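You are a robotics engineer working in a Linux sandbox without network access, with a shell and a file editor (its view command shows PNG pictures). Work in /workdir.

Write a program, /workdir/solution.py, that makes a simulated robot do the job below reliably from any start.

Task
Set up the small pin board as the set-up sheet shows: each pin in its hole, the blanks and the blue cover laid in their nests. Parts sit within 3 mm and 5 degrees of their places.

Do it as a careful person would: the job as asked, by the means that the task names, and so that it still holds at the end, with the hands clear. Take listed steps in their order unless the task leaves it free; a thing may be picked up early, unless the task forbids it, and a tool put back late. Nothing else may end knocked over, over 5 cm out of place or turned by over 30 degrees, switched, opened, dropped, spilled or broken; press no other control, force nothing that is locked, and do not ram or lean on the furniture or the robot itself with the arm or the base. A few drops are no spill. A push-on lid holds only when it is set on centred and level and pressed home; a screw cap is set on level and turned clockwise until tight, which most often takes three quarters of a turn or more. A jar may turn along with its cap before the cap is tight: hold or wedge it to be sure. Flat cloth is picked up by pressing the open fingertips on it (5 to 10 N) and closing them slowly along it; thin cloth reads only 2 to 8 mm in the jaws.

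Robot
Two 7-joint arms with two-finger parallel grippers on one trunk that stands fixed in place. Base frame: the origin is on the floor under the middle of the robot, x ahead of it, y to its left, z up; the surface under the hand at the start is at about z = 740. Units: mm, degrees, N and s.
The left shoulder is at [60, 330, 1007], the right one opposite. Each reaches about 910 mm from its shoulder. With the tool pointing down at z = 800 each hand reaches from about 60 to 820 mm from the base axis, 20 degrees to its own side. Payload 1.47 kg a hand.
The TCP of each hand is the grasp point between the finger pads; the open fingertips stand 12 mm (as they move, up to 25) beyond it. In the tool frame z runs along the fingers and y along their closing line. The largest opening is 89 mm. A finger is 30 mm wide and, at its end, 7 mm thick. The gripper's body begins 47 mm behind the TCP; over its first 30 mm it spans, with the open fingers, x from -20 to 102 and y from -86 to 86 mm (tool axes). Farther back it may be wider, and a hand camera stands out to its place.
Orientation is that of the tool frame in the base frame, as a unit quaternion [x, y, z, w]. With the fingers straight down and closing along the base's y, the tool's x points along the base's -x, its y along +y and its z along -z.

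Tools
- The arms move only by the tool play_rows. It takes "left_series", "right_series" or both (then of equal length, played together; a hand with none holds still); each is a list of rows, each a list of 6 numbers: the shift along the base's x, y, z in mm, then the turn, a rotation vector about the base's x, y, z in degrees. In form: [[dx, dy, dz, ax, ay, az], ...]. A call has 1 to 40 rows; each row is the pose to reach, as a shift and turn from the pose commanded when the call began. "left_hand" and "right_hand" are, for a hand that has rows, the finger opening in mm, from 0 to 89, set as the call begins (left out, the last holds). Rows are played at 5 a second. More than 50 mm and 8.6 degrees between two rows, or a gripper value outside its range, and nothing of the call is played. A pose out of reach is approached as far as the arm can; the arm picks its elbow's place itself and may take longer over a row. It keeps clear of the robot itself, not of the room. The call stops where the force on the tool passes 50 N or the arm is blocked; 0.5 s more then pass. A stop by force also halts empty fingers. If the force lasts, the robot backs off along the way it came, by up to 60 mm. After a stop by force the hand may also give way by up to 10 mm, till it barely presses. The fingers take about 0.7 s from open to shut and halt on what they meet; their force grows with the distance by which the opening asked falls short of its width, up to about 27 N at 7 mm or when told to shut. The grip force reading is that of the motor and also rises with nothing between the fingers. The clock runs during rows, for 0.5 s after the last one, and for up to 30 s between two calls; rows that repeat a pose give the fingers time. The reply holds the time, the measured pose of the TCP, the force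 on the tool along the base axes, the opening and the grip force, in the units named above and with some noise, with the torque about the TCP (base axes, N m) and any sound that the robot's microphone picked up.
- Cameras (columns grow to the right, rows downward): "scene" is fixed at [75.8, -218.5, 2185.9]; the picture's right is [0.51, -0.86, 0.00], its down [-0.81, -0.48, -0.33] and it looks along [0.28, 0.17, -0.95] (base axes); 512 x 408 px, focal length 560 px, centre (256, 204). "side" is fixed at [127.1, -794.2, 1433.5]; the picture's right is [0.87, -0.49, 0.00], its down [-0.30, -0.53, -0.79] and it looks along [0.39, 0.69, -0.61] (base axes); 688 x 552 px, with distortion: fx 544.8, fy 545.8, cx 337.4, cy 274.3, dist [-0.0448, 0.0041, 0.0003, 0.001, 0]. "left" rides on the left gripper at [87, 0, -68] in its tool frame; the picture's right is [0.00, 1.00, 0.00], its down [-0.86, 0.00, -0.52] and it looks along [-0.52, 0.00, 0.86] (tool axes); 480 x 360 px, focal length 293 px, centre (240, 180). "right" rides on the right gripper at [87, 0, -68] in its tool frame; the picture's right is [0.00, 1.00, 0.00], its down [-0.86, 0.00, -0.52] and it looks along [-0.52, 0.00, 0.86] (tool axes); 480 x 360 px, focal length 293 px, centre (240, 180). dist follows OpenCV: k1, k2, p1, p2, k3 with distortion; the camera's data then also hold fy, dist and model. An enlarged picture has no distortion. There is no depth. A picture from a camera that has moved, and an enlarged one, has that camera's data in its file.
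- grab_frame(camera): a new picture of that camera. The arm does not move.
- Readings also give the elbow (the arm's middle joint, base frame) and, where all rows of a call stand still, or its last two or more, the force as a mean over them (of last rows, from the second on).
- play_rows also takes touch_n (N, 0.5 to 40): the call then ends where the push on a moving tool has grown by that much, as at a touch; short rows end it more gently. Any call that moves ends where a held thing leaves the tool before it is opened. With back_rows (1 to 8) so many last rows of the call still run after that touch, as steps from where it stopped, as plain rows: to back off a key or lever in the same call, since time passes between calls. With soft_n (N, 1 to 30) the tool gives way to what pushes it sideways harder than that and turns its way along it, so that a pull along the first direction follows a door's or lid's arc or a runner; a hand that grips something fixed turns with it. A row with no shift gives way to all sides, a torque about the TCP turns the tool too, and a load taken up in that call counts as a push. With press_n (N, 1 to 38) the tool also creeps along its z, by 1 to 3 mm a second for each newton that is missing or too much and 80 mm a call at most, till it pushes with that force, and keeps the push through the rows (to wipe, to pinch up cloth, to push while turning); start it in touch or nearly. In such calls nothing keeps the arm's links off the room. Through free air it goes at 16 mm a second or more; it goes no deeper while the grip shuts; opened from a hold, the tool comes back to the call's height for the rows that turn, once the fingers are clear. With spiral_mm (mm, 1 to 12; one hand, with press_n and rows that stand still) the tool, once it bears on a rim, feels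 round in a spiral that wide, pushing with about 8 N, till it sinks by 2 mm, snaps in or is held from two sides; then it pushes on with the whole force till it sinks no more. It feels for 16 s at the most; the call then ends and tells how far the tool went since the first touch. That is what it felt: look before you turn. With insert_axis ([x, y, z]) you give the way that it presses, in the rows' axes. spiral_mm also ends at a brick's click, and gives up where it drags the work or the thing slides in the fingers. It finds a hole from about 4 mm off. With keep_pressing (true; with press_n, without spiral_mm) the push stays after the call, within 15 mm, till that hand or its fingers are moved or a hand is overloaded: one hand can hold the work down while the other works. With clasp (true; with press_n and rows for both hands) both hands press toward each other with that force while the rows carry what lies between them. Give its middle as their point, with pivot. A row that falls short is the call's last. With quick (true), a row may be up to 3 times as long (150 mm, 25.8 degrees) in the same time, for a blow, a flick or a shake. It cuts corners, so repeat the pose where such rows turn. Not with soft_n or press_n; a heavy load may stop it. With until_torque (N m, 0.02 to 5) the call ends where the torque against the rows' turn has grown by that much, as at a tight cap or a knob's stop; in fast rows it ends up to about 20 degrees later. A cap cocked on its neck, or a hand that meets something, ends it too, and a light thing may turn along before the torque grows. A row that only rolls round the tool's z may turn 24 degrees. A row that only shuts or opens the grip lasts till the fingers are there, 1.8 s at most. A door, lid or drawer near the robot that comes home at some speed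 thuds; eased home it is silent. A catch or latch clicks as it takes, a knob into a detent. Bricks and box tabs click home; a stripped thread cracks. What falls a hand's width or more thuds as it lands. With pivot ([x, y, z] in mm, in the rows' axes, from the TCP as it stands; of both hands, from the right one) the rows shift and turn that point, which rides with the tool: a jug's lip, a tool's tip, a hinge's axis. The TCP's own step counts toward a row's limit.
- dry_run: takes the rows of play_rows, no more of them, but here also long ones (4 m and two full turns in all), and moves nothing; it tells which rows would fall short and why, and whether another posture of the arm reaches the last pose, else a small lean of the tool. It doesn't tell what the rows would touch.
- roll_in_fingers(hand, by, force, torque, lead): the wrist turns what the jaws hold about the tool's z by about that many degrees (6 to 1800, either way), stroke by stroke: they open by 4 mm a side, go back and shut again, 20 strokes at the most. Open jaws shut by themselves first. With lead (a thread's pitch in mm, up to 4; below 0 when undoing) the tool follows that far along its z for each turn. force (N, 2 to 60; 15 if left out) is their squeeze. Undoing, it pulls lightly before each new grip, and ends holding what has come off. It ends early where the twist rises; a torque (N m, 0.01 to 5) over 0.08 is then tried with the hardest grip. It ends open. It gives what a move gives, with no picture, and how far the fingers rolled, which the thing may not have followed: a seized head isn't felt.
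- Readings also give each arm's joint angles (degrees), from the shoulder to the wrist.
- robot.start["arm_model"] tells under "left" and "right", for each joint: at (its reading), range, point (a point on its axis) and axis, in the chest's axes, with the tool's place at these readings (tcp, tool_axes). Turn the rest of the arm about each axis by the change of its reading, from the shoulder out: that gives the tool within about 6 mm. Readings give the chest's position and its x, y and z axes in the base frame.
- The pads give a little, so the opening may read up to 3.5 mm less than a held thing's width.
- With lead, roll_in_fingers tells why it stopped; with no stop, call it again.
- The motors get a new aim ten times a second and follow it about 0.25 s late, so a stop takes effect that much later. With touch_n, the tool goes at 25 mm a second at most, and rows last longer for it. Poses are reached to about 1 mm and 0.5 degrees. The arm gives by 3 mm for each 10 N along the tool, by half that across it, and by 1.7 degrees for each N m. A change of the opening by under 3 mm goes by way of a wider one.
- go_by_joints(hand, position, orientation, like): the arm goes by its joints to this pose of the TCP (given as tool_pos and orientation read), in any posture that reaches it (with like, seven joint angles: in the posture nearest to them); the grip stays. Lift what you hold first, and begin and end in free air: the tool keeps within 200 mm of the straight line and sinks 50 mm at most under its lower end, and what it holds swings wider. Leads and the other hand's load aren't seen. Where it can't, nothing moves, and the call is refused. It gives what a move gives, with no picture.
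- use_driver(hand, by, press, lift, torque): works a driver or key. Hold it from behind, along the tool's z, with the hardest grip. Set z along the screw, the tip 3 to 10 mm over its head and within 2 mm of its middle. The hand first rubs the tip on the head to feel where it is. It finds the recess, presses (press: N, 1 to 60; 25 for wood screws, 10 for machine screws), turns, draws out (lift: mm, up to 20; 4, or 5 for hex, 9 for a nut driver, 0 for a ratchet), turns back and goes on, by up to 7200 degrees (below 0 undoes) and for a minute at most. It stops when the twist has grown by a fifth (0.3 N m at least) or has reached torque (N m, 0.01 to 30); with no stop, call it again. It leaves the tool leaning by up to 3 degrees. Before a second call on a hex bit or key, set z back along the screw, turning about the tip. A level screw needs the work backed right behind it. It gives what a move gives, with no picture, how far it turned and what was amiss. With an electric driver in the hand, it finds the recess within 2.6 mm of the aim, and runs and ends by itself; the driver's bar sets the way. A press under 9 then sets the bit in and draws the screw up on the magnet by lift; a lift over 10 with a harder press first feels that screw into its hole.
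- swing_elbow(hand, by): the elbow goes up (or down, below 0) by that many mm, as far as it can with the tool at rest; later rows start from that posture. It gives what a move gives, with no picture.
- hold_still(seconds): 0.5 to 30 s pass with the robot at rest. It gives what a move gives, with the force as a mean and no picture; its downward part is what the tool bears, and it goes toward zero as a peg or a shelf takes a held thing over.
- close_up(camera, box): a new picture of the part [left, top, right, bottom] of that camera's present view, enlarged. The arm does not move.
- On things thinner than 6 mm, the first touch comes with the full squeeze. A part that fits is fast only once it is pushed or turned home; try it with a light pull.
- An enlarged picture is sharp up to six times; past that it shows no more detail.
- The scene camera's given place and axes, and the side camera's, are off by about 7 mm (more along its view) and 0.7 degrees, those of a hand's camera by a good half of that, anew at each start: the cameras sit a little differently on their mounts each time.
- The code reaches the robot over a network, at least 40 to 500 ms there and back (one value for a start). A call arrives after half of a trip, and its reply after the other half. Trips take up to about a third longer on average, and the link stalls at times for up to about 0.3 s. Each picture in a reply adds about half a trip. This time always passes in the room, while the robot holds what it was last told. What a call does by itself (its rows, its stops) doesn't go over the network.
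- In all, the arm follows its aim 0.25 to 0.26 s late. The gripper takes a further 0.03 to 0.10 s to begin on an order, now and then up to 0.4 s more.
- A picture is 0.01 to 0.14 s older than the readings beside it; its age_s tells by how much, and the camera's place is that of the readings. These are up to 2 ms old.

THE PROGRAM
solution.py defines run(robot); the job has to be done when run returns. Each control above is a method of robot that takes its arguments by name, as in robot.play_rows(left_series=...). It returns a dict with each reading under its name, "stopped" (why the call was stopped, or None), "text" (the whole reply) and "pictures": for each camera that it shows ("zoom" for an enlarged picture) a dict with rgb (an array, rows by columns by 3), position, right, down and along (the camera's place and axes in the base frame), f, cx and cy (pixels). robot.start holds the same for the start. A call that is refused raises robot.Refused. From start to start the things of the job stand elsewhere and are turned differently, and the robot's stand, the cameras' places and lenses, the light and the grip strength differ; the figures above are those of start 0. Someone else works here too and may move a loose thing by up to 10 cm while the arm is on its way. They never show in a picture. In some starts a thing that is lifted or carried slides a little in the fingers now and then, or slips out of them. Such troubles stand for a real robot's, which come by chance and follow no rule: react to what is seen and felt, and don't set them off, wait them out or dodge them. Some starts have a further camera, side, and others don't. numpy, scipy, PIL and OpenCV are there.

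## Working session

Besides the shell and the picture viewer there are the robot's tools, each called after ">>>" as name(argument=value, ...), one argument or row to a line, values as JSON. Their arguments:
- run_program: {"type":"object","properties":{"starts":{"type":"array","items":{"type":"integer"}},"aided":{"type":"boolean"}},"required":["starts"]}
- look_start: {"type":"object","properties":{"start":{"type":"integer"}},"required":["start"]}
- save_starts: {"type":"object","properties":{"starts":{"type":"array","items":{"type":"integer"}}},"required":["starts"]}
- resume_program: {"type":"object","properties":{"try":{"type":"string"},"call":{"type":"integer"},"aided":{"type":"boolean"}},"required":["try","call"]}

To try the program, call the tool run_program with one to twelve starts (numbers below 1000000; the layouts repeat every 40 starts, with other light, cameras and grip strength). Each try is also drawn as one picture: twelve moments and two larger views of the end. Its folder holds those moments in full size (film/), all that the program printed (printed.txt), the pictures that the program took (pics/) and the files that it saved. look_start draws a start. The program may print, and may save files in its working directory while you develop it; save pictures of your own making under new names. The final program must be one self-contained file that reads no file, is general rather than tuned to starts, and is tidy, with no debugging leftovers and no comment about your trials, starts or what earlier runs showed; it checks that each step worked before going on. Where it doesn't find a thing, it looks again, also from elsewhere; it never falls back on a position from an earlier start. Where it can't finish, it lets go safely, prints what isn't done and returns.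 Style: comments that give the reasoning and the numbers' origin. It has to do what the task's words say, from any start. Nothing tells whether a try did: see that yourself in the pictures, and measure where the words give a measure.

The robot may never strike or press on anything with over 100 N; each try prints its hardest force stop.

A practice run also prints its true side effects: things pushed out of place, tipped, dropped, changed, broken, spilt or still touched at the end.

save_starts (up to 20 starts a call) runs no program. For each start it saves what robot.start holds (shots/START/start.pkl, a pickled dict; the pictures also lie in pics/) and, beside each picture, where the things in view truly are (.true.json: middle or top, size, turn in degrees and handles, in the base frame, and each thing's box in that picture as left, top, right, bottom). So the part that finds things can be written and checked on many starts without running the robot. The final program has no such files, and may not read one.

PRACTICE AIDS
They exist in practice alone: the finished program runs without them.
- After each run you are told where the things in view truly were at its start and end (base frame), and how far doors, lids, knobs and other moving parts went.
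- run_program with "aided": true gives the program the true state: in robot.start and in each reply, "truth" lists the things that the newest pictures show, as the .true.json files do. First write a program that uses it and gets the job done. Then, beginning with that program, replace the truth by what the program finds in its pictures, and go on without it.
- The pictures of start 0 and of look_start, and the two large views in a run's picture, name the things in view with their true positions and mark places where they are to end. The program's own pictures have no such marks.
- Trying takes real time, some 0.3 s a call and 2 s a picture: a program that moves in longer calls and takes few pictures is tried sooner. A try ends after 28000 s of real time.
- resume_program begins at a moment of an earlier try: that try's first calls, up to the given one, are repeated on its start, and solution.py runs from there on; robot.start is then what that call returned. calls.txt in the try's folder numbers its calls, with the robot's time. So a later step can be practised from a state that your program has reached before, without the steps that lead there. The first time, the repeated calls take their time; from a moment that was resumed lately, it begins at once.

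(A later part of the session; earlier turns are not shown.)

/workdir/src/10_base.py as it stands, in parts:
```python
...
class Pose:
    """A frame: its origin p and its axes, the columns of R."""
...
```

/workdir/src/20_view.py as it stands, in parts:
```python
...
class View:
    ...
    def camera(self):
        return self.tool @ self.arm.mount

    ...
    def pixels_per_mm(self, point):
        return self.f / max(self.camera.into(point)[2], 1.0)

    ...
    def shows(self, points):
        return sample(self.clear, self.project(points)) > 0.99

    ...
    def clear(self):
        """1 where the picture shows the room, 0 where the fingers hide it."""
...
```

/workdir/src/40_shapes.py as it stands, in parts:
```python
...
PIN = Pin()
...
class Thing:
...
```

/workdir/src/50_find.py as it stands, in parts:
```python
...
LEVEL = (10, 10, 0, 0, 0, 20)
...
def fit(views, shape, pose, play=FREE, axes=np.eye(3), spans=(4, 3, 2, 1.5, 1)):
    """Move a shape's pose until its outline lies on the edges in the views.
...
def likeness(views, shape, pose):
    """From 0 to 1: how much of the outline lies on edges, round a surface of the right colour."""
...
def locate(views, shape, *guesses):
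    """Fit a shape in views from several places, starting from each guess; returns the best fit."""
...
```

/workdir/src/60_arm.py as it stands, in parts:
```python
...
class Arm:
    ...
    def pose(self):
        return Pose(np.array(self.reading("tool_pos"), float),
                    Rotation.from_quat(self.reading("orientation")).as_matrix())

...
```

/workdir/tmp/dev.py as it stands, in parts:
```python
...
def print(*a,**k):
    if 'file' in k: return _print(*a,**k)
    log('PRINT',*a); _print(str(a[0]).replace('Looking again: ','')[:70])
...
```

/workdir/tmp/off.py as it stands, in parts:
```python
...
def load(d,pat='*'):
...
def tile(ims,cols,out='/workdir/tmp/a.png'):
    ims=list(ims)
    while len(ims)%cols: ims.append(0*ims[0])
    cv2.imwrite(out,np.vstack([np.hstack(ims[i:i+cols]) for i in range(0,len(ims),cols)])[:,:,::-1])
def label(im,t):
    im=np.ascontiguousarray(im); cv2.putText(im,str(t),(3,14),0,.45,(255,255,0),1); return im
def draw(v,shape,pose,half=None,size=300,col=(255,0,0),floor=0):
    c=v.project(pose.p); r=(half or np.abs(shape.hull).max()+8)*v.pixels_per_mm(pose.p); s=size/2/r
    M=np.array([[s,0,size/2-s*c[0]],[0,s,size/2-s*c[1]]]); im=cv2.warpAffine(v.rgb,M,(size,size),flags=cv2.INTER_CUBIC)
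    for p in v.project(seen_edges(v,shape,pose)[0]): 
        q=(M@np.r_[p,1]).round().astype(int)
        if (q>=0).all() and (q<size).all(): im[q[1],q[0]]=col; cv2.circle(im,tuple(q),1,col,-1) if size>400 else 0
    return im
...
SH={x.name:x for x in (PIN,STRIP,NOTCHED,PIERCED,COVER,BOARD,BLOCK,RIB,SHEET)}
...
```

>>> run_program(
  starts=[0,2,4,26],
  aided=true,
)

```text
start 0: the program ran to its end; ended at 2308 s after 1086 calls; force stops 0; side effects: none; picture: runs/009_start0/film.png
truly, at the start (base frame, mm): nest pin middle [271.0, 190.0, 771.0], turned -67.0 degrees; nest pin middle [335.0, 78.0, 771.0], turned 125.0 degrees; nest pin middle [509.0, 329.0, 771.0], turned -116.0 degrees; nest pin middle [478.0, 410.0, 771.0], turned -98.0 degrees; nest pin middle [394.0, 146.0, 767.0], turned 12.0 degrees; nest pin middle [295.0, 70.0, 771.0], turned 46.0 degrees; nest pin middle [317.0, 397.0, 748.0], turned 0.0 degrees; nest pin middle [601.0, 394.0, 771.0], turned 75.0 degrees; nest pin middle [606.0, 200.0, 771.0], turned -119.0 degrees; nest pin middle [268.0, 242.0, 771.0], turned -102.0 degrees; nest pin middle [634.0, -7.0, 771.0], turned -42.0 degrees; strip blank middle [389.0, -435.0, 761.0], turned -72.0 degrees; strip blank middle [542.0, -387.0, 761.0], turned -72.0 degrees; notched blank middle [465.0, -411.0, 761.0], turned -72.0 degrees; notched blank middle [618.0, -362.0, 761.0], turned -72.0 degrees; pierced blank middle [572.0, 291.0, 761.0], turned -89.0 degrees
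truly, at the end (base frame, mm): nest pin middle [571.0, -178.0, 778.0], turned -61.0 degrees; nest pin middle [571.0, -114.0, 778.0], turned 126.0 degrees; nest pin middle [571.0, 14.0, 778.0], turned -116.0 degrees; nest pin middle [571.0, 78.0, 778.0], turned -97.0 degrees; nest pin middle [411.0, 110.0, 778.0], turned 86.0 degrees; nest pin middle [539.0, -82.0, 778.0], turned 56.0 degrees; nest pin middle [411.0, -178.0, 778.0], turned -100.0 degrees; nest pin middle [539.0, 110.0, 778.0], turned 84.0 degrees; nest pin middle [443.0, 78.0, 778.0], turned -165.0 degrees; nest pin middle [411.0, -82.0, 778.0], turned -93.0 degrees; nest pin middle [443.0, 14.0, 778.0], turned -34.0 degrees; strip blank middle [390.0, -435.0, 761.0], turned -72.0 degrees; strip blank middle [439.0, -25.0, 761.0], turned 12.0 degrees; notched blank middle [465.0, -411.0, 761.0], turned -72.0 degrees; notched blank middle [618.0, -362.0, 761.0], turned -72.0 degrees; pierced blank middle [572.0, 291.0, 761.0], turned -89.0 degrees
the strip blank did not go home
the pin is not where it was
the strip blank did not go home
the strip blank did not go home
the pin is not where it was
stopped in row 18 (right hand): the held thing left the tool; the comm
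the strip blank did not go home
the fingers missed the pin
the strip blank did not go home
stopped in row 12 (right hand): the held thing left the tool; the comm
no way found to place the pin in D7
on the way down, stopped in row 2 (right hand): the force on the tool 
the pin is not where it was
the pin is not where it was
the strip blank did not go home
the strip blank did not go home
the pin is not where it was
Not done: pin in D7, strip blank, second strip blank, notched blank, s

start 2: the program ran to its end; ended at 1842 s after 1083 calls; force stops 0; side effects: none; picture: runs/009_start2/film.png
truly, at the start (base frame, mm): nest pin middle [368.0, 32.0, 771.0], turned -168.0 degrees; nest pin middle [404.0, 58.0, 771.0], turned -94.0 degrees; nest pin middle [521.0, 258.0, 771.0], turned -84.0 degrees; nest pin middle [696.0, -29.0, 771.0], turned 111.0 degrees; nest pin middle [389.0, -97.0, 771.0], turned 80.0 degrees; nest pin middle [334.0, -16.0, 771.0], turned 148.0 degrees; nest pin middle [619.0, 291.0, 771.0], turned 82.0 degrees; nest pin middle [385.0, -159.0, 771.0], turned 50.0 degrees; nest pin middle [344.0, -63.0, 771.0], turned 5.0 degrees; nest pin middle [425.0, 308.0, 771.0], turned 175.0 degrees; nest pin middle [387.0, 326.0, 771.0], turned -5.0 degrees; strip blank middle [357.0, -473.0, 761.0], turned -76.0 degrees; strip blank middle [512.0, -435.0, 761.0], turned -76.0 degrees; notched blank middle [435.0, -454.0, 761.0], turned -76.0 degrees; notched blank middle [590.0, -416.0, 761.0], turned -76.0 degrees; pierced blank middle [639.0, 153.0, 761.0], turned -91.0 degrees
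truly, at the end (base frame, mm): nest pin middle [461.0, -278.0, 778.0], turned -168.0 degrees; nest pin middle [493.0, -86.0, 778.0], turned -94.0 degrees; nest pin middle [621.0, -22.0, 778.0], turned -83.0 degrees; nest pin middle [493.0, -22.0, 778.0], turned 96.0 degrees; nest pin middle [621.0, -278.0, 778.0], turned 80.0 degrees; nest pin middle [461.0, -182.0, 778.0], turned 147.0 degrees; nest pin middle [589.0, 10.0, 778.0], turned 82.0 degrees; nest pin middle [589.0, -182.0, 778.0], turned 50.0 degrees; nest pin middle [621.0, -214.0, 778.0], turned 5.0 degrees; nest pin middle [621.0, -86.0, 778.0], turned 175.0 degrees; nest pin middle [461.0, 10.0, 778.0], turned -20.0 degrees; strip blank middle [357.0, -473.0, 761.0], turned -76.0 degrees; strip blank middle [513.0, -436.0, 761.0], turned -81.0 degrees; notched blank middle [435.0, -454.0, 761.0], turned -76.0 degrees; notched blank middle [590.0, -416.0, 761.0], turned -76.0 degrees; pierced blank middle [639.0, 153.0, 761.0], turned -91.0 degrees
the strip blank did not go home
the pin is not where it was
the strip blank did not go home
the strip blank did not go home
the pin is not where it was
the strip blank did not go home
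the strip blank did not go home
the pin is not where it was
the strip blank did not go home
the strip blank did not go home
the pin is not where it was
the strip blank did not go home
the strip blank did not go home
the pin is not where it was
the strip blank did not go home
the strip blank did not go home
the pin is not where it was
Not done: pin in A6, strip blank, second strip blank, notched blank, s

start 4: the program ran to its end; ended at 1709 s after 939 calls; force stops 0; side effects: none; picture: runs/009_start4/film.png
truly, at the start (base frame, mm): nest pin middle [579.0, 266.0, 771.0], turned -88.0 degrees; nest pin middle [510.0, 356.0, 771.0], turned -155.0 degrees; nest pin middle [362.0, 348.0, 771.0], turned -139.0 degrees; nest pin middle [362.0, -195.0, 771.0], turned 24.0 degrees; nest pin middle [389.0, -15.0, 771.0], turned 56.0 degrees; nest pin middle [663.0, 192.0, 771.0], turned 170.0 degrees; nest pin middle [640.0, 263.0, 771.0], turned 58.0 degrees; nest pin middle [427.0, 315.0, 771.0], turned 85.0 degrees; nest pin middle [527.0, 125.0, 771.0], turned 99.0 degrees; nest pin middle [530.0, 312.0, 771.0], turned 138.0 degrees; nest pin middle [660.0, 13.0, 771.0], turned 3.0 degrees; strip blank middle [370.0, -399.0, 761.0], turned -108.0 degrees; strip blank middle [522.0, -448.0, 761.0], turned -108.0 degrees; notched blank middle [446.0, -423.0, 761.0], turned -108.0 degrees; notched blank middle [598.0, -473.0, 761.0], turned -108.0 degrees; pierced blank middle [593.0, 161.0, 761.0], turned -88.0 degrees
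truly, at the end (base frame, mm): nest pin middle [493.0, -22.0, 778.0], turned -117.0 degrees; nest pin middle [621.0, -22.0, 778.0], turned -157.0 degrees; nest pin middle [461.0, -278.0, 778.0], turned -142.0 degrees; nest pin middle [589.0, -182.0, 778.0], turned 24.0 degrees; nest pin middle [621.0, -214.0, 778.0], turned 56.0 degrees; nest pin middle [621.0, -86.0, 778.0], turned 170.0 degrees; nest pin middle [589.0, 10.0, 778.0], turned 59.0 degrees; nest pin middle [493.0, -86.0, 778.0], turned 52.0 degrees; nest pin middle [621.0, -278.0, 778.0], turned 100.0 degrees; nest pin middle [461.0, 10.0, 778.0], turned 124.0 degrees; nest pin middle [461.0, -182.0, 778.0], turned -12.0 degrees; strip blank middle [371.0, -398.0, 761.0], turned -109.0 degrees; strip blank middle [582.0, -275.0, 761.0], turned -110.0 degrees; notched blank middle [446.0, -423.0, 761.0], turned -108.0 degrees; notched blank middle [598.0, -473.0, 761.0], turned -108.0 degrees; pierced blank middle [593.0, 161.0, 761.0], turned -88.0 degrees
the pin is not where it was
on the way down, stopped in row 3 (left hand): the force on the tool c
the pin is not where it was
the strip blank did not go home
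the pin is not where it was
the strip blank did not go home
stopped in row 11 (right hand): the held thing left the tool; the comm
the pin is not where it was
the strip blank did not go home
the strip blank did not go home
no way found to place the pin in A6
no way found to place the pin in A6
no way found to place the pin in A6
no way found to place the pin in A6
no way found to place the pin in A6
no way found to place the pin in A6
no way found to place the pin in A6
Not done: pin in A6, strip blank, second strip blank, notched blank, s

start 26: the program ran to its end; ended at 2444 s after 1404 calls; force stops 0; side effects: none; picture: runs/009_start26/film.png
truly, at the start (base frame, mm): nest pin middle [425.0, -40.0, 778.0], turned -118.0 degrees; nest pin middle [403.0, 24.0, 748.0], turned 4.0 degrees; nest pin middle [275.0, -184.0, 771.0], turned 0.0 degrees; nest pin middle [249.0, -99.0, 771.0], turned -129.0 degrees; nest pin middle [260.0, -40.0, 771.0], turned -18.0 degrees; nest pin middle [308.0, 260.0, 771.0], turned -48.0 degrees; nest pin middle [591.0, 166.0, 771.0], turned -56.0 degrees; nest pin middle [603.0, -61.0, 771.0], turned 1.0 degrees; nest pin middle [596.0, -8.0, 771.0], turned -145.0 degrees; nest pin middle [498.0, 261.0, 771.0], turned 175.0 degrees; nest pin middle [562.0, 238.0, 771.0], turned 83.0 degrees; strip blank middle [293.0, -513.0, 761.0], turned -103.0 degrees; strip blank middle [449.0, -548.0, 761.0], turned -103.0 degrees; notched blank middle [371.0, -531.0, 761.0], turned -103.0 degrees; notched blank middle [527.0, -566.0, 761.0], turned -103.0 degrees; pierced blank middle [526.0, 96.0, 761.0], turned -88.0 degrees
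truly, at the end (base frame, mm): nest pin middle [361.0, -232.0, 778.0], turned -118.0 degrees; nest pin middle [361.0, -328.0, 778.0], turned -160.0 degrees; nest pin middle [489.0, -232.0, 778.0], turned 0.0 degrees; nest pin middle [521.0, -264.0, 778.0], turned -129.0 degrees; nest pin middle [521.0, -328.0, 778.0], turned -19.0 degrees; nest pin middle [361.0, -40.0, 778.0], turned -48.0 degrees; nest pin middle [521.0, -136.0, 778.0], turned -55.0 degrees; nest pin middle [393.0, -136.0, 778.0], turned 1.0 degrees; nest pin middle [393.0, -72.0, 778.0], turned -144.0 degrees; nest pin middle [521.0, -72.0, 778.0], turned 174.0 degrees; nest pin middle [489.0, -40.0, 778.0], turned 83.0 degrees; strip blank middle [293.0, -513.0, 761.0], turned -103.0 degrees; strip blank middle [446.0, -549.0, 761.0], turned -108.0 degrees; notched blank middle [371.0, -531.0, 761.0], turned -103.0 degrees; notched blank middle [527.0, -566.0, 761.0], turned -103.0 degrees; pierced blank middle [526.0, 96.0, 761.0], turned -88.0 degrees
the strip blank did not go home
the strip blank did not go home
the strip blank did not go home
the strip blank did not go home
the strip blank did not go home
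the strip blank did not go home
the strip blank did not go home
the strip blank did not go home
the strip blank did not go home
the strip blank did not go home
the strip blank did not go home
the strip blank did not go home
the strip blank did not go home
the strip blank did not go home
the strip blank did not go home
the strip blank did not go home
the strip blank did not go home
Not done: strip blank, second strip blank, notched blank, second notch
```

```bash
cd /workdir; grep -h END runs/009_*/log.txt; grep -m1 -A26 "MOVE strip" runs/009_start26/log.txt | cut -c1-200; grep -v "   \. " runs/009_start0/log.txt | sed -n 19,66p | cut -c1-170
```

```text
2308 END real 2546 cpu 283 pics 273 board 475.06 -50.15 760.0 -89.97
1842 END real 2135 cpu 183 pics 278 board 525.17 -149.98 760.0 -90.04
2444 END real 2836 cpu 295 pics 292 board 424.99 -200.18 760.0 -90.02
1708 END real 1958 cpu 308 pics 259 board 525.02 -150.02 760.0 -90.04
783 MOVE strip blank [ 449.3 -547.9  762. ] tilt 0 yaw 77 m 0.93 -> strip blank right cost 2.6 op 66 tilts 0 0 camz 0.0
787    . r 11 {'right_hand': 80.0} [ 448.5 -547.8  841.3] op 79.7 F [0.1 0.7 0.2] J [-36.   6.   7. 132.  -1.  42.  74.] el 1294 
787  inspect v 67 strip blank [ 449.1 -548.5  762. ] tilt 0 yaw 77 m 0.98 moved [-0.2 -0.6  0. ] err [ 0.1 -0.5  1. ] tilt 0/0
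788    . r 2 {'right_hand': 66.0} [ 449.3 -549.3  845.1] op 65.6 F [ 0.8 -0.7 -0.2] J [-36.   6.   7. 132.  -2.  42.  75.] el 1294 
790    . r 4 {'touch_n': 6} [ 449.  -548.   822.9] op 65.6 F [-1.6  0.1  0.6] J [-36.   8.   7. 133.  -1.  38.  75.] el 1289 
791    . r 3 {'touch_n': 6} [ 449.3 -550.   799. ] op 65.6 F [ 0.1 -0.1  0.1] J [-36.  12.   6. 133.  -2.  35.  75.] el 1283 
793    . r 3 {'touch_n': 6} [ 449.3 -548.3  776.7] op 65.6 F [ 0.2  0.3 -0.5] J [-35.  15.   6. 134.  -3.  32.  76.] el 1276 
794    . r 3 {'right_hand': 0.0} [ 449.3 -548.4  777. ] op 47.8 F [ 0.1 -0.6 -0.3] J [-35.  15.   6. 134.  -3.  32.  76.] el 1276 
796    . r 6 {} [ 447.7 -548.1  847.4] op 47.8 F [ 0.8 -0.1  0.1] J [-35.   6.   6. 132.  -1.  43.  74.] el 1293 
805    . r 38 {} [ 478.9 -201.9  845.8] op 47.8 F [ 0.   0.3 -1.1] J [-10.   5.  28. 134.  -4.  42. -30.] el 1296 
808    . r 12 {} [ 486.7 -108.4  849.4] op 47.8 F [-0.3  1.  -0.4] J [-10.  14.  39. 124. -12.  46. -53.] el 1282 
808  held v 68 m 0.88 slid [-0.2  0.2  0.2] [ 0.  -0.3  0.1] err [-0.2  0.3  1.1] tilt 1/0
809    . r 2 {} [ 485.6 -110.8  830.1] op 47.8 F [ 0.4  0.  -0.2] J [-10.  16.  38. 125. -14.  43. -53.] el 1277 
810    . r 2 {} [ 487.8 -110.   831.3] op 47.8 F [ 0.3 -0.1  0.1] J [-10.  16.  38. 125. -14.  43. -52.] el 1274 
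811    . r 2 {} [ 486.1 -109.8  831.5] op 47.8 F [-0.3 -0.1  0.2] J [-10.  16.  38. 125. -14.  43. -52.] el 1277 
815    . r 19 {'press_n': 4} [ 486.1 -110.   799.6] op 47.8 F [-0.4  0.3 -0.5] J [ -8.  20.  35. 126. -19.  39. -50.] el 1266 
817    . r 4 {} [ 486.6 -108.9  844. ] op 47.8 F [0.3 0.  0.2] J [-10.  15.  38. 124. -13.  44. -54.] el 1280 
825    . r 38 {} [ 457.3 -458.4  847.3] op 47.8 F [ 0.2  0.6 -0.2] J [-30.   1.  12. 138.  -0.  41.  44.] el 1301 
828    . r 12 {} [ 447.  -549.1  846.3] op 47.8 F [-0.4 -0.4  0.6] J [-34.   6.   5. 132.  -2.  43.  75.] el 1292 
829    . r 2 {'touch_n': 6} [ 449.5 -547.7  832.8] op 47.8 F [-1.  -0.3 -0.4] J [-34.   8.   5. 132.  -1.  41.  75.] el 1292 
831    . r 3 {'touch_n': 6} [ 450.9 -548.5  809.6] op 47.8 F [0.4 0.3 0.3] J [-34.  11.   5. 133.  -2.  37.  75.] el 1286 
832    . r 3 {'touch_n': 6} [ 449.2 -549.1  789.2] op 47.8 F [ 0.9  0.4 -0.8] J [-38.  14.   8. 133.  -4.  34.  77.] el 1280 
834    . r 6 {'press_n': 2} [ 448.9 -549.   784.1] op 47.8 F [ 0.7 -0.2 -0.2] J [-38.  14.   8. 133.  -4.  33.  77.] el 1275 
834 FAIL in transfer the strip blank did not go home
834 FAIL in advance the strip blank did not go home
834 PRINT Looking again: the strip blank did not go home
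835    . r 3 {'right_hand': 57.8} [ 449.  -549.   784.2] op 56.9 F [0.  0.6 0.5] J [-38.  14.   8. 133.  -4.  33.  77.] el 1275 
96 MOVE pin [600.7 394.4 771.5] tilt 0 yaw 0 m 0.78 -> pin in A6 left cost 0.2 op 34.0 tilts 0 0 camz 0.0
131  inspect v 20 pin [601.1 394.5 771.5] tilt 0 yaw 0 m 0.86 moved [0.4 0.1 0. ] err [0.1 0.5 0.5] tilt 0/0
151  held v 21 m 0.79 slid [0.2 0.4 0.2] [-0.1 -0.1 -0. ] err [-0.8 -0.3 -0.9] tilt 0/0
169  inspect v 22 pin [538.9 109.8 777.5] tilt 0 yaw -0 m 0.84 moved [-0. -0.  0.] err [-0.1 -0.2 -0.5] tilt 0/0
169 MOVE pin [477.9 410.5 771.5] tilt 0 yaw -0 m 0.80 -> pin in B7 left cost 0.0 op 34.0 tilts 0 0 camz 0.0
174  inspect v 23 pin [478.  410.2 771.5] tilt 0 yaw -0 m 0.86 moved [ 0.1 -0.4  0. ] err [0.  0.2 0.5] tilt 0/0
194  held v 24 m 0.80 slid [-0.8  0.3 -0.1] [ 0.3  0.2 -0. ] err [-0.4 -0.4 -0.6] tilt 0/0
208  inspect v 25 pin [570.8  78.  777.5] tilt 0 yaw -1 m 0.86 moved [-0.2  0.1  0. ] err [-0.2 -0.  -0.5] tilt 0/0
208 MOVE pin [508.5 328.9 771.5] tilt 0 yaw 0 m 0.74 -> pin in D7 left cost 0.0 op 34.0 tilts 0 0 camz 0.0
213  inspect v 26 pin [508.7 328.6 771.5] tilt 0 yaw 0 m 0.87 moved [ 0.2 -0.3  0. ] err [-0.3 -0.4  0.5] tilt 0/0
233  held v 27 m 0.83 slid [0.4 0.3 0.9] [ 0.1 -0.3  0. ] err [-0.2 -0.1 -0.2] tilt 0/0
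250  inspect v 28 pin [571.   14.1 777.5] tilt 0 yaw -0 m 0.88 moved [0.  0.2 0. ] err [ 0.   0.1 -0.5] tilt 0/0
258 MOVE pin [294.7  70.1 771.5] tilt 0 yaw 0 m 0.72 -> pin in G6 right cost 0.1 op 34.0 tilts 0 0 camz 0.0
264  inspect v 29 pin [294.7  70.4 771.5] tilt 0 yaw 0 m 0.76 moved [-0.1  0.4  0. ] err [-0.3  0.4  0.5] tilt 0/0
284  held v 30 m 0.55 slid [-0.4  0.1  1.1] [-0.3  0.3  0. ] err [-0.3  0.1 -0.3] tilt 1/1
298  inspect v 31 pin [539.2 -82.2 777.5] tilt 0 yaw 0 m 0.64 moved [ 0.1 -0.1  0. ] err [ 0.2 -0.2 -0.5] tilt 0/0
298 MOVE pin [335.   77.8 771.5] tilt 0 yaw -1 m 0.76 -> pin in H7 right cost 0.0 op 34.0 tilts 0 0 camz 0.0
303  inspect v 32 pin [335.   78.2 771.5] tilt 0 yaw -0 m 0.84 moved [-0.   0.4  0. ] err [-0.   0.2  0.5] tilt 0/0
322  held v 33 m 0.53 slid [0.4 0.  1.2] [-0.2  0.4  0. ] err [-1.1  0.5 -0.9] tilt 0/0
338  inspect v 34 pin [ 571.2 -114.6  777.5] tilt 0 yaw -0 m 0.63 moved [ 0.1 -0.5  0. ] err [ 0.2 -0.6 -0.5] tilt 0/0
338 MOVE pin [270.3 190.1 771.5] tilt 0 yaw 0 m 0.79 -> pin in J7 right cost 0.0 op 34.0 tilts 0 0 camz 0.0
344  inspect v 35 pin [270.4 190.  771.5] tilt 0 yaw 0 m 0.68 moved [ 0.1 -0.1  0. ] err [-0.6 -0.   0.5] tilt 0/0
364  held v 36 m 0.62 slid [ 0.2 -0.1  0.8] [ 0.2  0.2 -0. ] err [-0.3 -0.2 -1.4] tilt 1/0
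381  inspect v 37 pin [ 570.9 -177.9  777.5] tilt 0 yaw 0 m 0.64 moved [-0.3  0.2  0. ] err [-0.1  0.1 -0.5] tilt 0/0
381 MOVE pin [394.1 145.3 768.1] tilt 84 yaw -86 m 0.77 -> pin in A2 right cost 2.8 op 34.0 tilts 54 30 camz 0.8
392  inspect v 39 pin [394.  146.1 767.1] tilt 83 yaw -86 m 0.92 moved [-0.   0.8 -1. ] err [0.  0.1 0.1] tilt 83/84
416  held v 40 m 0.68 slid [-2.4 -0.   1.7] [-0.  -2.6  0. ] err [ 0.7 -1.4 -1.5] tilt 2/3
432  inspect v 41 pin [410.8 109.9 777.5] tilt 0 yaw 0 m 0.84 moved [-0.2  0.   0. ] err [-0.2 -0.1 -0.5] tilt 0/0
440 MOVE pin [605.6 199.7 771.5] tilt 0 yaw 0 m 0.77 -> pin in B3 left cost 0.1 op 34.0 tilts 0 0 camz 0.0
445  inspect v 42 pin [605.  199.1 771.5] tilt 0 yaw 0 m 0.70 moved [-0.6 -0.6  0. ] err [-1.  -0.9  0.5] tilt 0/0
466  held v 43 m 0.69 slid [-0.2  0.5 -0.1] [-0.3  0.5  0. ] err [-0.6 -0.6 -0.5] tilt 1/0
502  inspect v 44 pin [442.7  77.4 777.5] tilt 0 yaw -0 m 0.60 moved [-0.3 -0.4  0. ] err [-0.3 -0.6 -0.5] tilt 0/0
509 MOVE pin [634.4  -6.3 771.5] tilt 0 yaw -0 m 0.77 -> pin in D3 right cost 0.2 op 34.0 tilts 0 0 camz 0.0
515  inspect v 45 pin [634.4  -6.1 771.5] tilt 0 yaw 0 m 0.87 moved [-0.1  0.2  0. ] err [0.4 0.9 0.5] tilt 0/0
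532  held v 46 m 0.71 slid [0.3 0.1 1. ] [-0.2 -0.3 -0. ] err [-0.   0.2 -0.3] tilt 0/0
568  inspect v 47 pin [442.9  13.8 777.5] tilt 0 yaw -0 m 0.73 moved [-0.1 -0.   0. ] err [-0.1 -0.2 -0.5] tilt 0/0
568 MOVE pin [267.9 242.5 771.5] tilt 0 yaw 0 m 0.62 -> pin in G2 right cost 0.1 op 34.0 tilts 0 0 camz 0.0
573  inspect v 48 pin [268.  242.4 771.5] tilt 0 yaw 0 m 0.73 moved [ 0.2 -0.1  0. ] err [0.  0.4 0.5] tilt 0/0
593  held v 49 m 0.68 slid [0.3 0.1 0.7] [-0.3  0.1  0. ] err [ 0.2 -0.4 -0.1] tilt 1/1
612  inspect v 50 pin [411.3 -82.3 777.5] tilt 0 yaw 0 m 0.63 moved [ 0.2 -0.2  0. ] err [ 0.3 -0.3 -0.5] tilt 0/0
619 MOVE pin [316.1 397.6 748. ] tilt 90 yaw 90 m 0.74 -> pin in J2 left cost 2.2 op 34.0 tilts 30 60 camz -0.5
624  inspect v 51 pin [317.1 397.4 748. ] tilt 90 yaw 90 m 0.80 moved [ 1.  -0.2  0. ] err [0.1 0.4 0. ] tilt 90/90
649  held v 52 m 0.81 slid [-1.8  0.4  0.2] [0. 0. 0.] err [ 0.8  0.  -0.8] tilt 0/0
662  inspect v 53 pin [ 411.5 -178.9  777.5] tilt 0 yaw 1 m 0.71 moved [ 0.4 -0.7  0. ] err [ 0.5 -0.9 -0.5] tilt 0/0
670 MOVE strip blank [ 541.4 -386.   762. ] tilt 0 yaw 108 m 0.88 -> strip blank right cost 2.4 op 66 tilts 0 0 camz 0.0
675  inspect v 54 strip blank [ 542.1 -386.9  762. ] tilt 0 yaw 108 m 0.93 moved [ 0.7 -0.9  0. ] err [0.1 0.1 1. ] tilt 0/0
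697  held v 55 m 0.85 slid [-0.   0.1 -0.1] [ 0.  -0.   0.1] err [-0.3  1.2  0.8] tilt 0/0
726 FAIL in transfer the strip blank did not go home
```

```bash
cd /workdir
f(){ sed 's/ J \[.*el [0-9]*//' | cut -c1-170; }; grep -A9 "held v 43" runs/009_start0/log.txt | f;  grep -A7 "held v 46" runs/009_start0/log.txt | f; grep -c spiral runs/009_*/log.txt; grep -v "   \. " runs/009_start4/log.txt | grep -m3 -B4 -A6 "PRINT" | grep -v "FAIL in"| f; grep -v "   \. " runs/009_start2/log.txt | grep -m2 -A5 "PRINT" | f
```

```text
466  held v 43 m 0.69 slid [-0.2  0.5 -0.1] [-0.3  0.5  0. ] err [-0.6 -0.6 -0.5] tilt 1/0
468    . l 2 {} [443.2  77.5 827.5] op 15.9 F [ 0.1  1.6 -0.1] 
470    . l 2 {} [444.2  78.5 828.8] op 15.9 F [ 0.2 -0.7 -0.3] 
471    . l 2 {} [442.9  78.1 827.7] op 15.9 F [ 0.8  0.4 -0.5] 
472    . l 2 {} [444.3  78.6 827.5] op 15.9 F [-0.2  0.8 -0.1] 
474    . l 2 {} [443.5  77.4 828.5] op 15.9 F [ 0.   0.2 -0.2] 
476    . l 8 {'press_n': 8} [443.4  77.5 814.6] op 15.9 F [0.1 0.8 0. ] 
494    . l 4 {'press_n': 10, 'spiral_mm': 4} [441.8  77.8 806.9] op 15.9 F [ 5.1 -1.3  4.4] 
496    . l 3 {'left_hand': 26.0} [441.8  77.9 807. ] op 25.9 F [ 0.  -0.8  0.3] 
498    . l 4 {} [439.   79.  839.7] op 25.9 F [-0.4 -0.6 -0.9] 
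532  held v 46 m 0.71 slid [0.3 0.1 1. ] [-0.2 -0.3 -0. ] err [-0.   0.2 -0.3] tilt 0/0
534    . r 2 {} [442.1  15.1 829.5] op 15.8 F [ 0.1 -0.3  0.2] 
536    . r 2 {} [443.2  13.3 829.2] op 15.8 F [ 0.6 -0.7 -0.1] 
537    . r 2 {} [442.9  14.2 828.3] op 15.8 F [ 0.3  0.4 -0.7] 
538    . r 2 {} [442.1  13.2 829. ] op 15.8 F [ 0.2 -0.2 -0.8] 
540    . r 2 {} [443.3  13.6 829.3] op 15.8 F [ 1.2 -0.3 -1. ] 
542    . r 8 {'press_n': 8} [442.9  14.5 821.2] op 15.8 F [-3.3 -1.7  8.2] 
560    . r 4 {'press_n': 10, 'spiral_mm': 4} [442.6  12.3 808.6] op 15.8 F [2.9 0.8 5.6] 
runs/009_start0/log.txt:2
runs/009_start2/log.txt:2
runs/009_start26/log.txt:0
runs/009_start4/log.txt:2
406 MOVE pin [427.  316.  771.5] tilt 0 yaw -0 m 0.71 -> pin in D3 left cost 0.0 op 34.0 tilts 0 0 camz 0.0
411 PRINT Looking again: the pin is not where it was
449 STOCK v 45 56 17 9 real 446
449   + pin [426.4 315.4 771.5] tilt 0 yaw 0 m 0.68 err [-0.6  0.4  0.5] tilt 0/0
449   + pin [405.9   9.  777.5] tilt 0 yaw 0 m 0.55 err [-55.1  -1.   -0.5] tilt 0/0
449   - pin [589.4   9.8 777.5] tilt 0 yaw -0 m 0.81
456 MOVE pin [362.2 348.5 771.5] tilt 0 yaw 0 m 0.58 -> pin in A6 left cost 0.1 op 34.0 tilts 0 0 camz 0.0
460  inspect v 57 pin [361.5 347.9 771.5] tilt 0 yaw -0 m 0.61 moved [-0.7 -0.5  0. ] err [-0.5 -0.1  0.5] tilt 0/0
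493 PRINT Looking again: on the way down, stopped in row 3 (left hand): the force on the tool changed by as much as was asked; the commanded pose now lies on the row's li
534 STOCK v 58 69 17 9 real 538
534   + pin [363.2 347.4 771.5] tilt 0 yaw -0 m 0.65 err [1.2 0.4 0.5] tilt 0/0
534   + pin [589.   10.  777.5] tilt 0 yaw 0 m 0.64 err [ 0.  -0.  -0.5] tilt 0/0
534   - pin [405.9   9.  777.5] tilt 0 yaw 0 m 0.55
542 MOVE pin [426.4 315.4 771.5] tilt 0 yaw 0 m 0.68 -> pin in D3 left cost 0.1 op 34.0 tilts 0 0 camz 0.0
546  inspect v 70 pin [426.5 315.2 771.5] tilt 0 yaw 0 m 0.53 moved [ 0.1 -0.2  0. ] err [-0.5  0.2  0.5] tilt 0/0
--
615  held v 74 m 0.74 slid [-1.2 -0.   0.7] [0.4 0.3 0.1] err [-1.  -0.1 -1.1] tilt 0/0
627 PRINT Looking again: the pin is not where it was
668 STOCK v 76 87 17 9 real 684
668   + pin [ 461.3 -181.6  777.5] tilt 0 yaw 0 m 0.62 err [ 0.3  0.4 -0.5] tilt 0/0
668 MOVE pin [363.2 347.4 771.5] tilt 0 yaw -0 m 0.65 -> pin in J2 right cost 1.3 op 34.0 tilts 15 15 camz 0.3
676  inspect v 88 pin [361.7 347.4 771.5] tilt 0 yaw -0 m 0.73 moved [-1.5  0.1  0. ] err [-0.3  0.4  0.5] tilt 0/0
700  held v 89 m 0.77 slid [-0.2 -0.2  1.2] [-0.2  0.5 -0.1] err [-0.4 -0.4 -1.3] tilt 0/0
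714  inspect v 90 pin [ 461.1 -277.8  777.5] tilt 0 yaw -0 m 0.81 moved [0.1 0.2 0. ] err [ 0.1  0.2 -0.5] tilt 0/0
536 PRINT Looking again: the strip blank did not go home
571 STOCK v 55 66 17 9 real 652
571   + strip blank [ 512.3 -435.3  762. ] tilt 0 yaw 103 m 0.97 err [ 0.3 -0.3  1. ] tilt 0/0
571   + pin [405.7 -50.7 767. ] tilt 86 yaw -90 m 0.62 err [-55.3 -60.7 -11. ] tilt 86/0
571   - pin [589.2  10.1 777.5] tilt 0 yaw 0 m 0.78
571 MOVE pin [405.7 -50.7 767. ] tilt 86 yaw -90 m 0.62 -> pin in A6 left cost 4.8 op 34.0 tilts 26 60 camz -0.4
--
594 PRINT Looking again: the pin is not where it was
632 STOCK v 69 80 17 9 real 709
632   + pin [588.6  10.  777.5] tilt 0 yaw -0 m 0.64 err [-0.4 -0.  -0.5] tilt 0/0
632 MOVE strip blank [ 512.3 -435.3  762. ] tilt 0 yaw 103 m 0.97 -> strip blank right cost 2.7 op 66 tilts 0 0 camz 0.0
641  inspect v 81 strip blank [ 512.4 -434.9  762. ] tilt 0 yaw 103 m 0.98 moved [0.1 0.4 0. ] err [0.4 0.1 1. ] tilt 0/0
660  held v 82 m 0.80 slid [ 0.5 -0.  -0.3] [ 0.1 -0.2  0.1] err [0.2 0.6 0.4] tilt 0/0
```

```bash
cd /workdir && cat >> tmp/off.py <<'E'
def fits(d):
    out=[]
    with open(d+'/fits.pk','rb') as f:
        while True:
            try: n,k,ts=pickle.load(f)
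            except EOFError: return out
            out.append((n,k,[Thing(SH[a],Pose(p,R),m) for a,p,R,m in ts]))
E
cat > tmp/t2.py <<'E'
exec(open('/workdir/tmp/off.py').read())
ims=[]
d='runs/009_start4'; V=load(d); F=fits(d)
for n,k,ts in F:
    if k=='expect' and n+1 in (44,75,70,57):
        v=V[f'v{n+1:03d}']; t=ts[0]; p=fit([v],t.shape,t.pose,LEVEL)
        ims.append(label(draw(v,t.shape,p,size=400),f'{n+1} {likeness([v],t.shape,p):.2f} {v.pixels_per_mm(p.p):.1f}'))
t=[ts for n,k,ts in F if k=='inspect'][1][0]; S=[V[f'v{i:03d}'] for i in range(45,57)]
r=locate(S,PIN,t.pose); print(r.pose.p,r.pose.tilt,r.merit,likeness(S,PIN,t.pose))
ims+=[label(draw(v,PIN,t.pose,size=400),f'{v.name} {likeness([v],PIN,t.pose):.2f}') for v in S if v.shows(t.pose.p)][:4]
tile(ims,4)
E
python3 tmp/t2.py
```

```text
[589.44   9.83 777.5 ] 0.0 0.0 0.0
```

View /workdir/tmp/a.png

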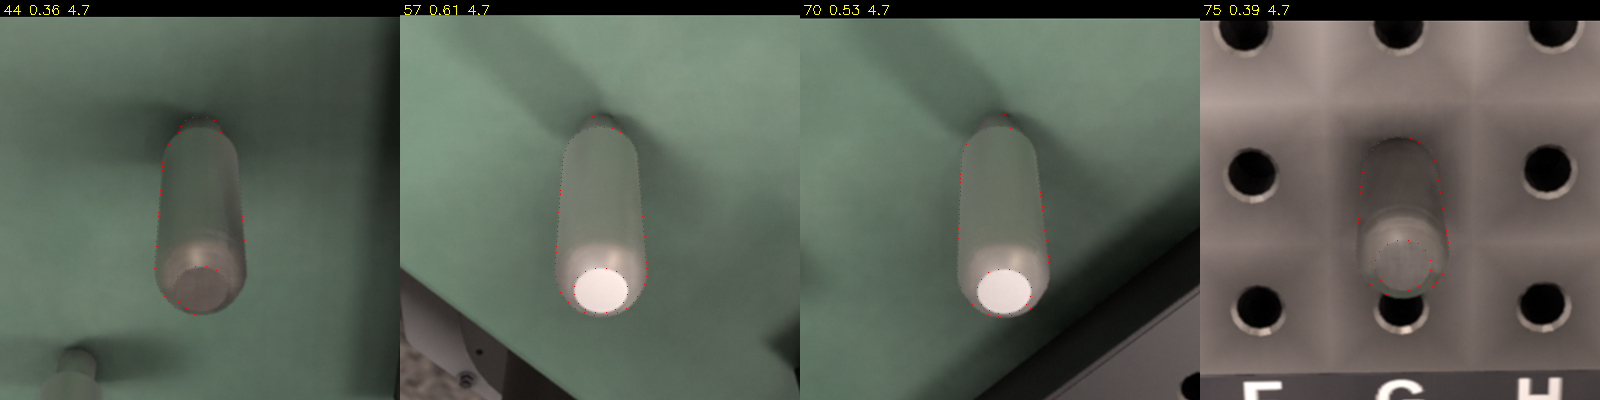

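```bash
cd /workdir && cat > tmp/t2.py <<'E'
exec(open('/workdir/tmp/off.py').read())
d='runs/009_start4'; V=load(d)
S=[V[f'v{i:03d}'] for i in range(45,57)]
for v in S[:6]: print(v.tool.p,v.camera.p,v.camera.axis,v.opening)
tile([label(cv2.resize((v.rgb*(0.5+0.5*v.clear[...,None])+[60,0,0]*(1-v.clear[...,None])).astype(np.uint8),(320,240)),v.name) for v in S],6)
E
python3 tmp/t2.py
```

```text
[360.4 523.4 988.9] [ 417.78  565.9  1073.46] [-0.27 -0.18 -0.94] 88.9
[512.1 538.1 990.7] [ 536.32  557.27 1096.98] [ 0.06  0.06 -1.  ] 88.9
[541.  351.3 989.2] [ 564.77  370.26 1095.62] [ 0.07  0.06 -1.  ] 88.9
[536.7 162.9 990.3] [ 560.46  181.79 1096.74] [ 0.07  0.06 -1.  ] 88.9
[359.6 135.6 991.5] [ 419.2   179.57 1073.75] [-0.3  -0.2  -0.93] 88.9
[359.7 321.  987.6] [ 419.08  365.09 1069.94] [-0.3  -0.2  -0.93] 88.9
```

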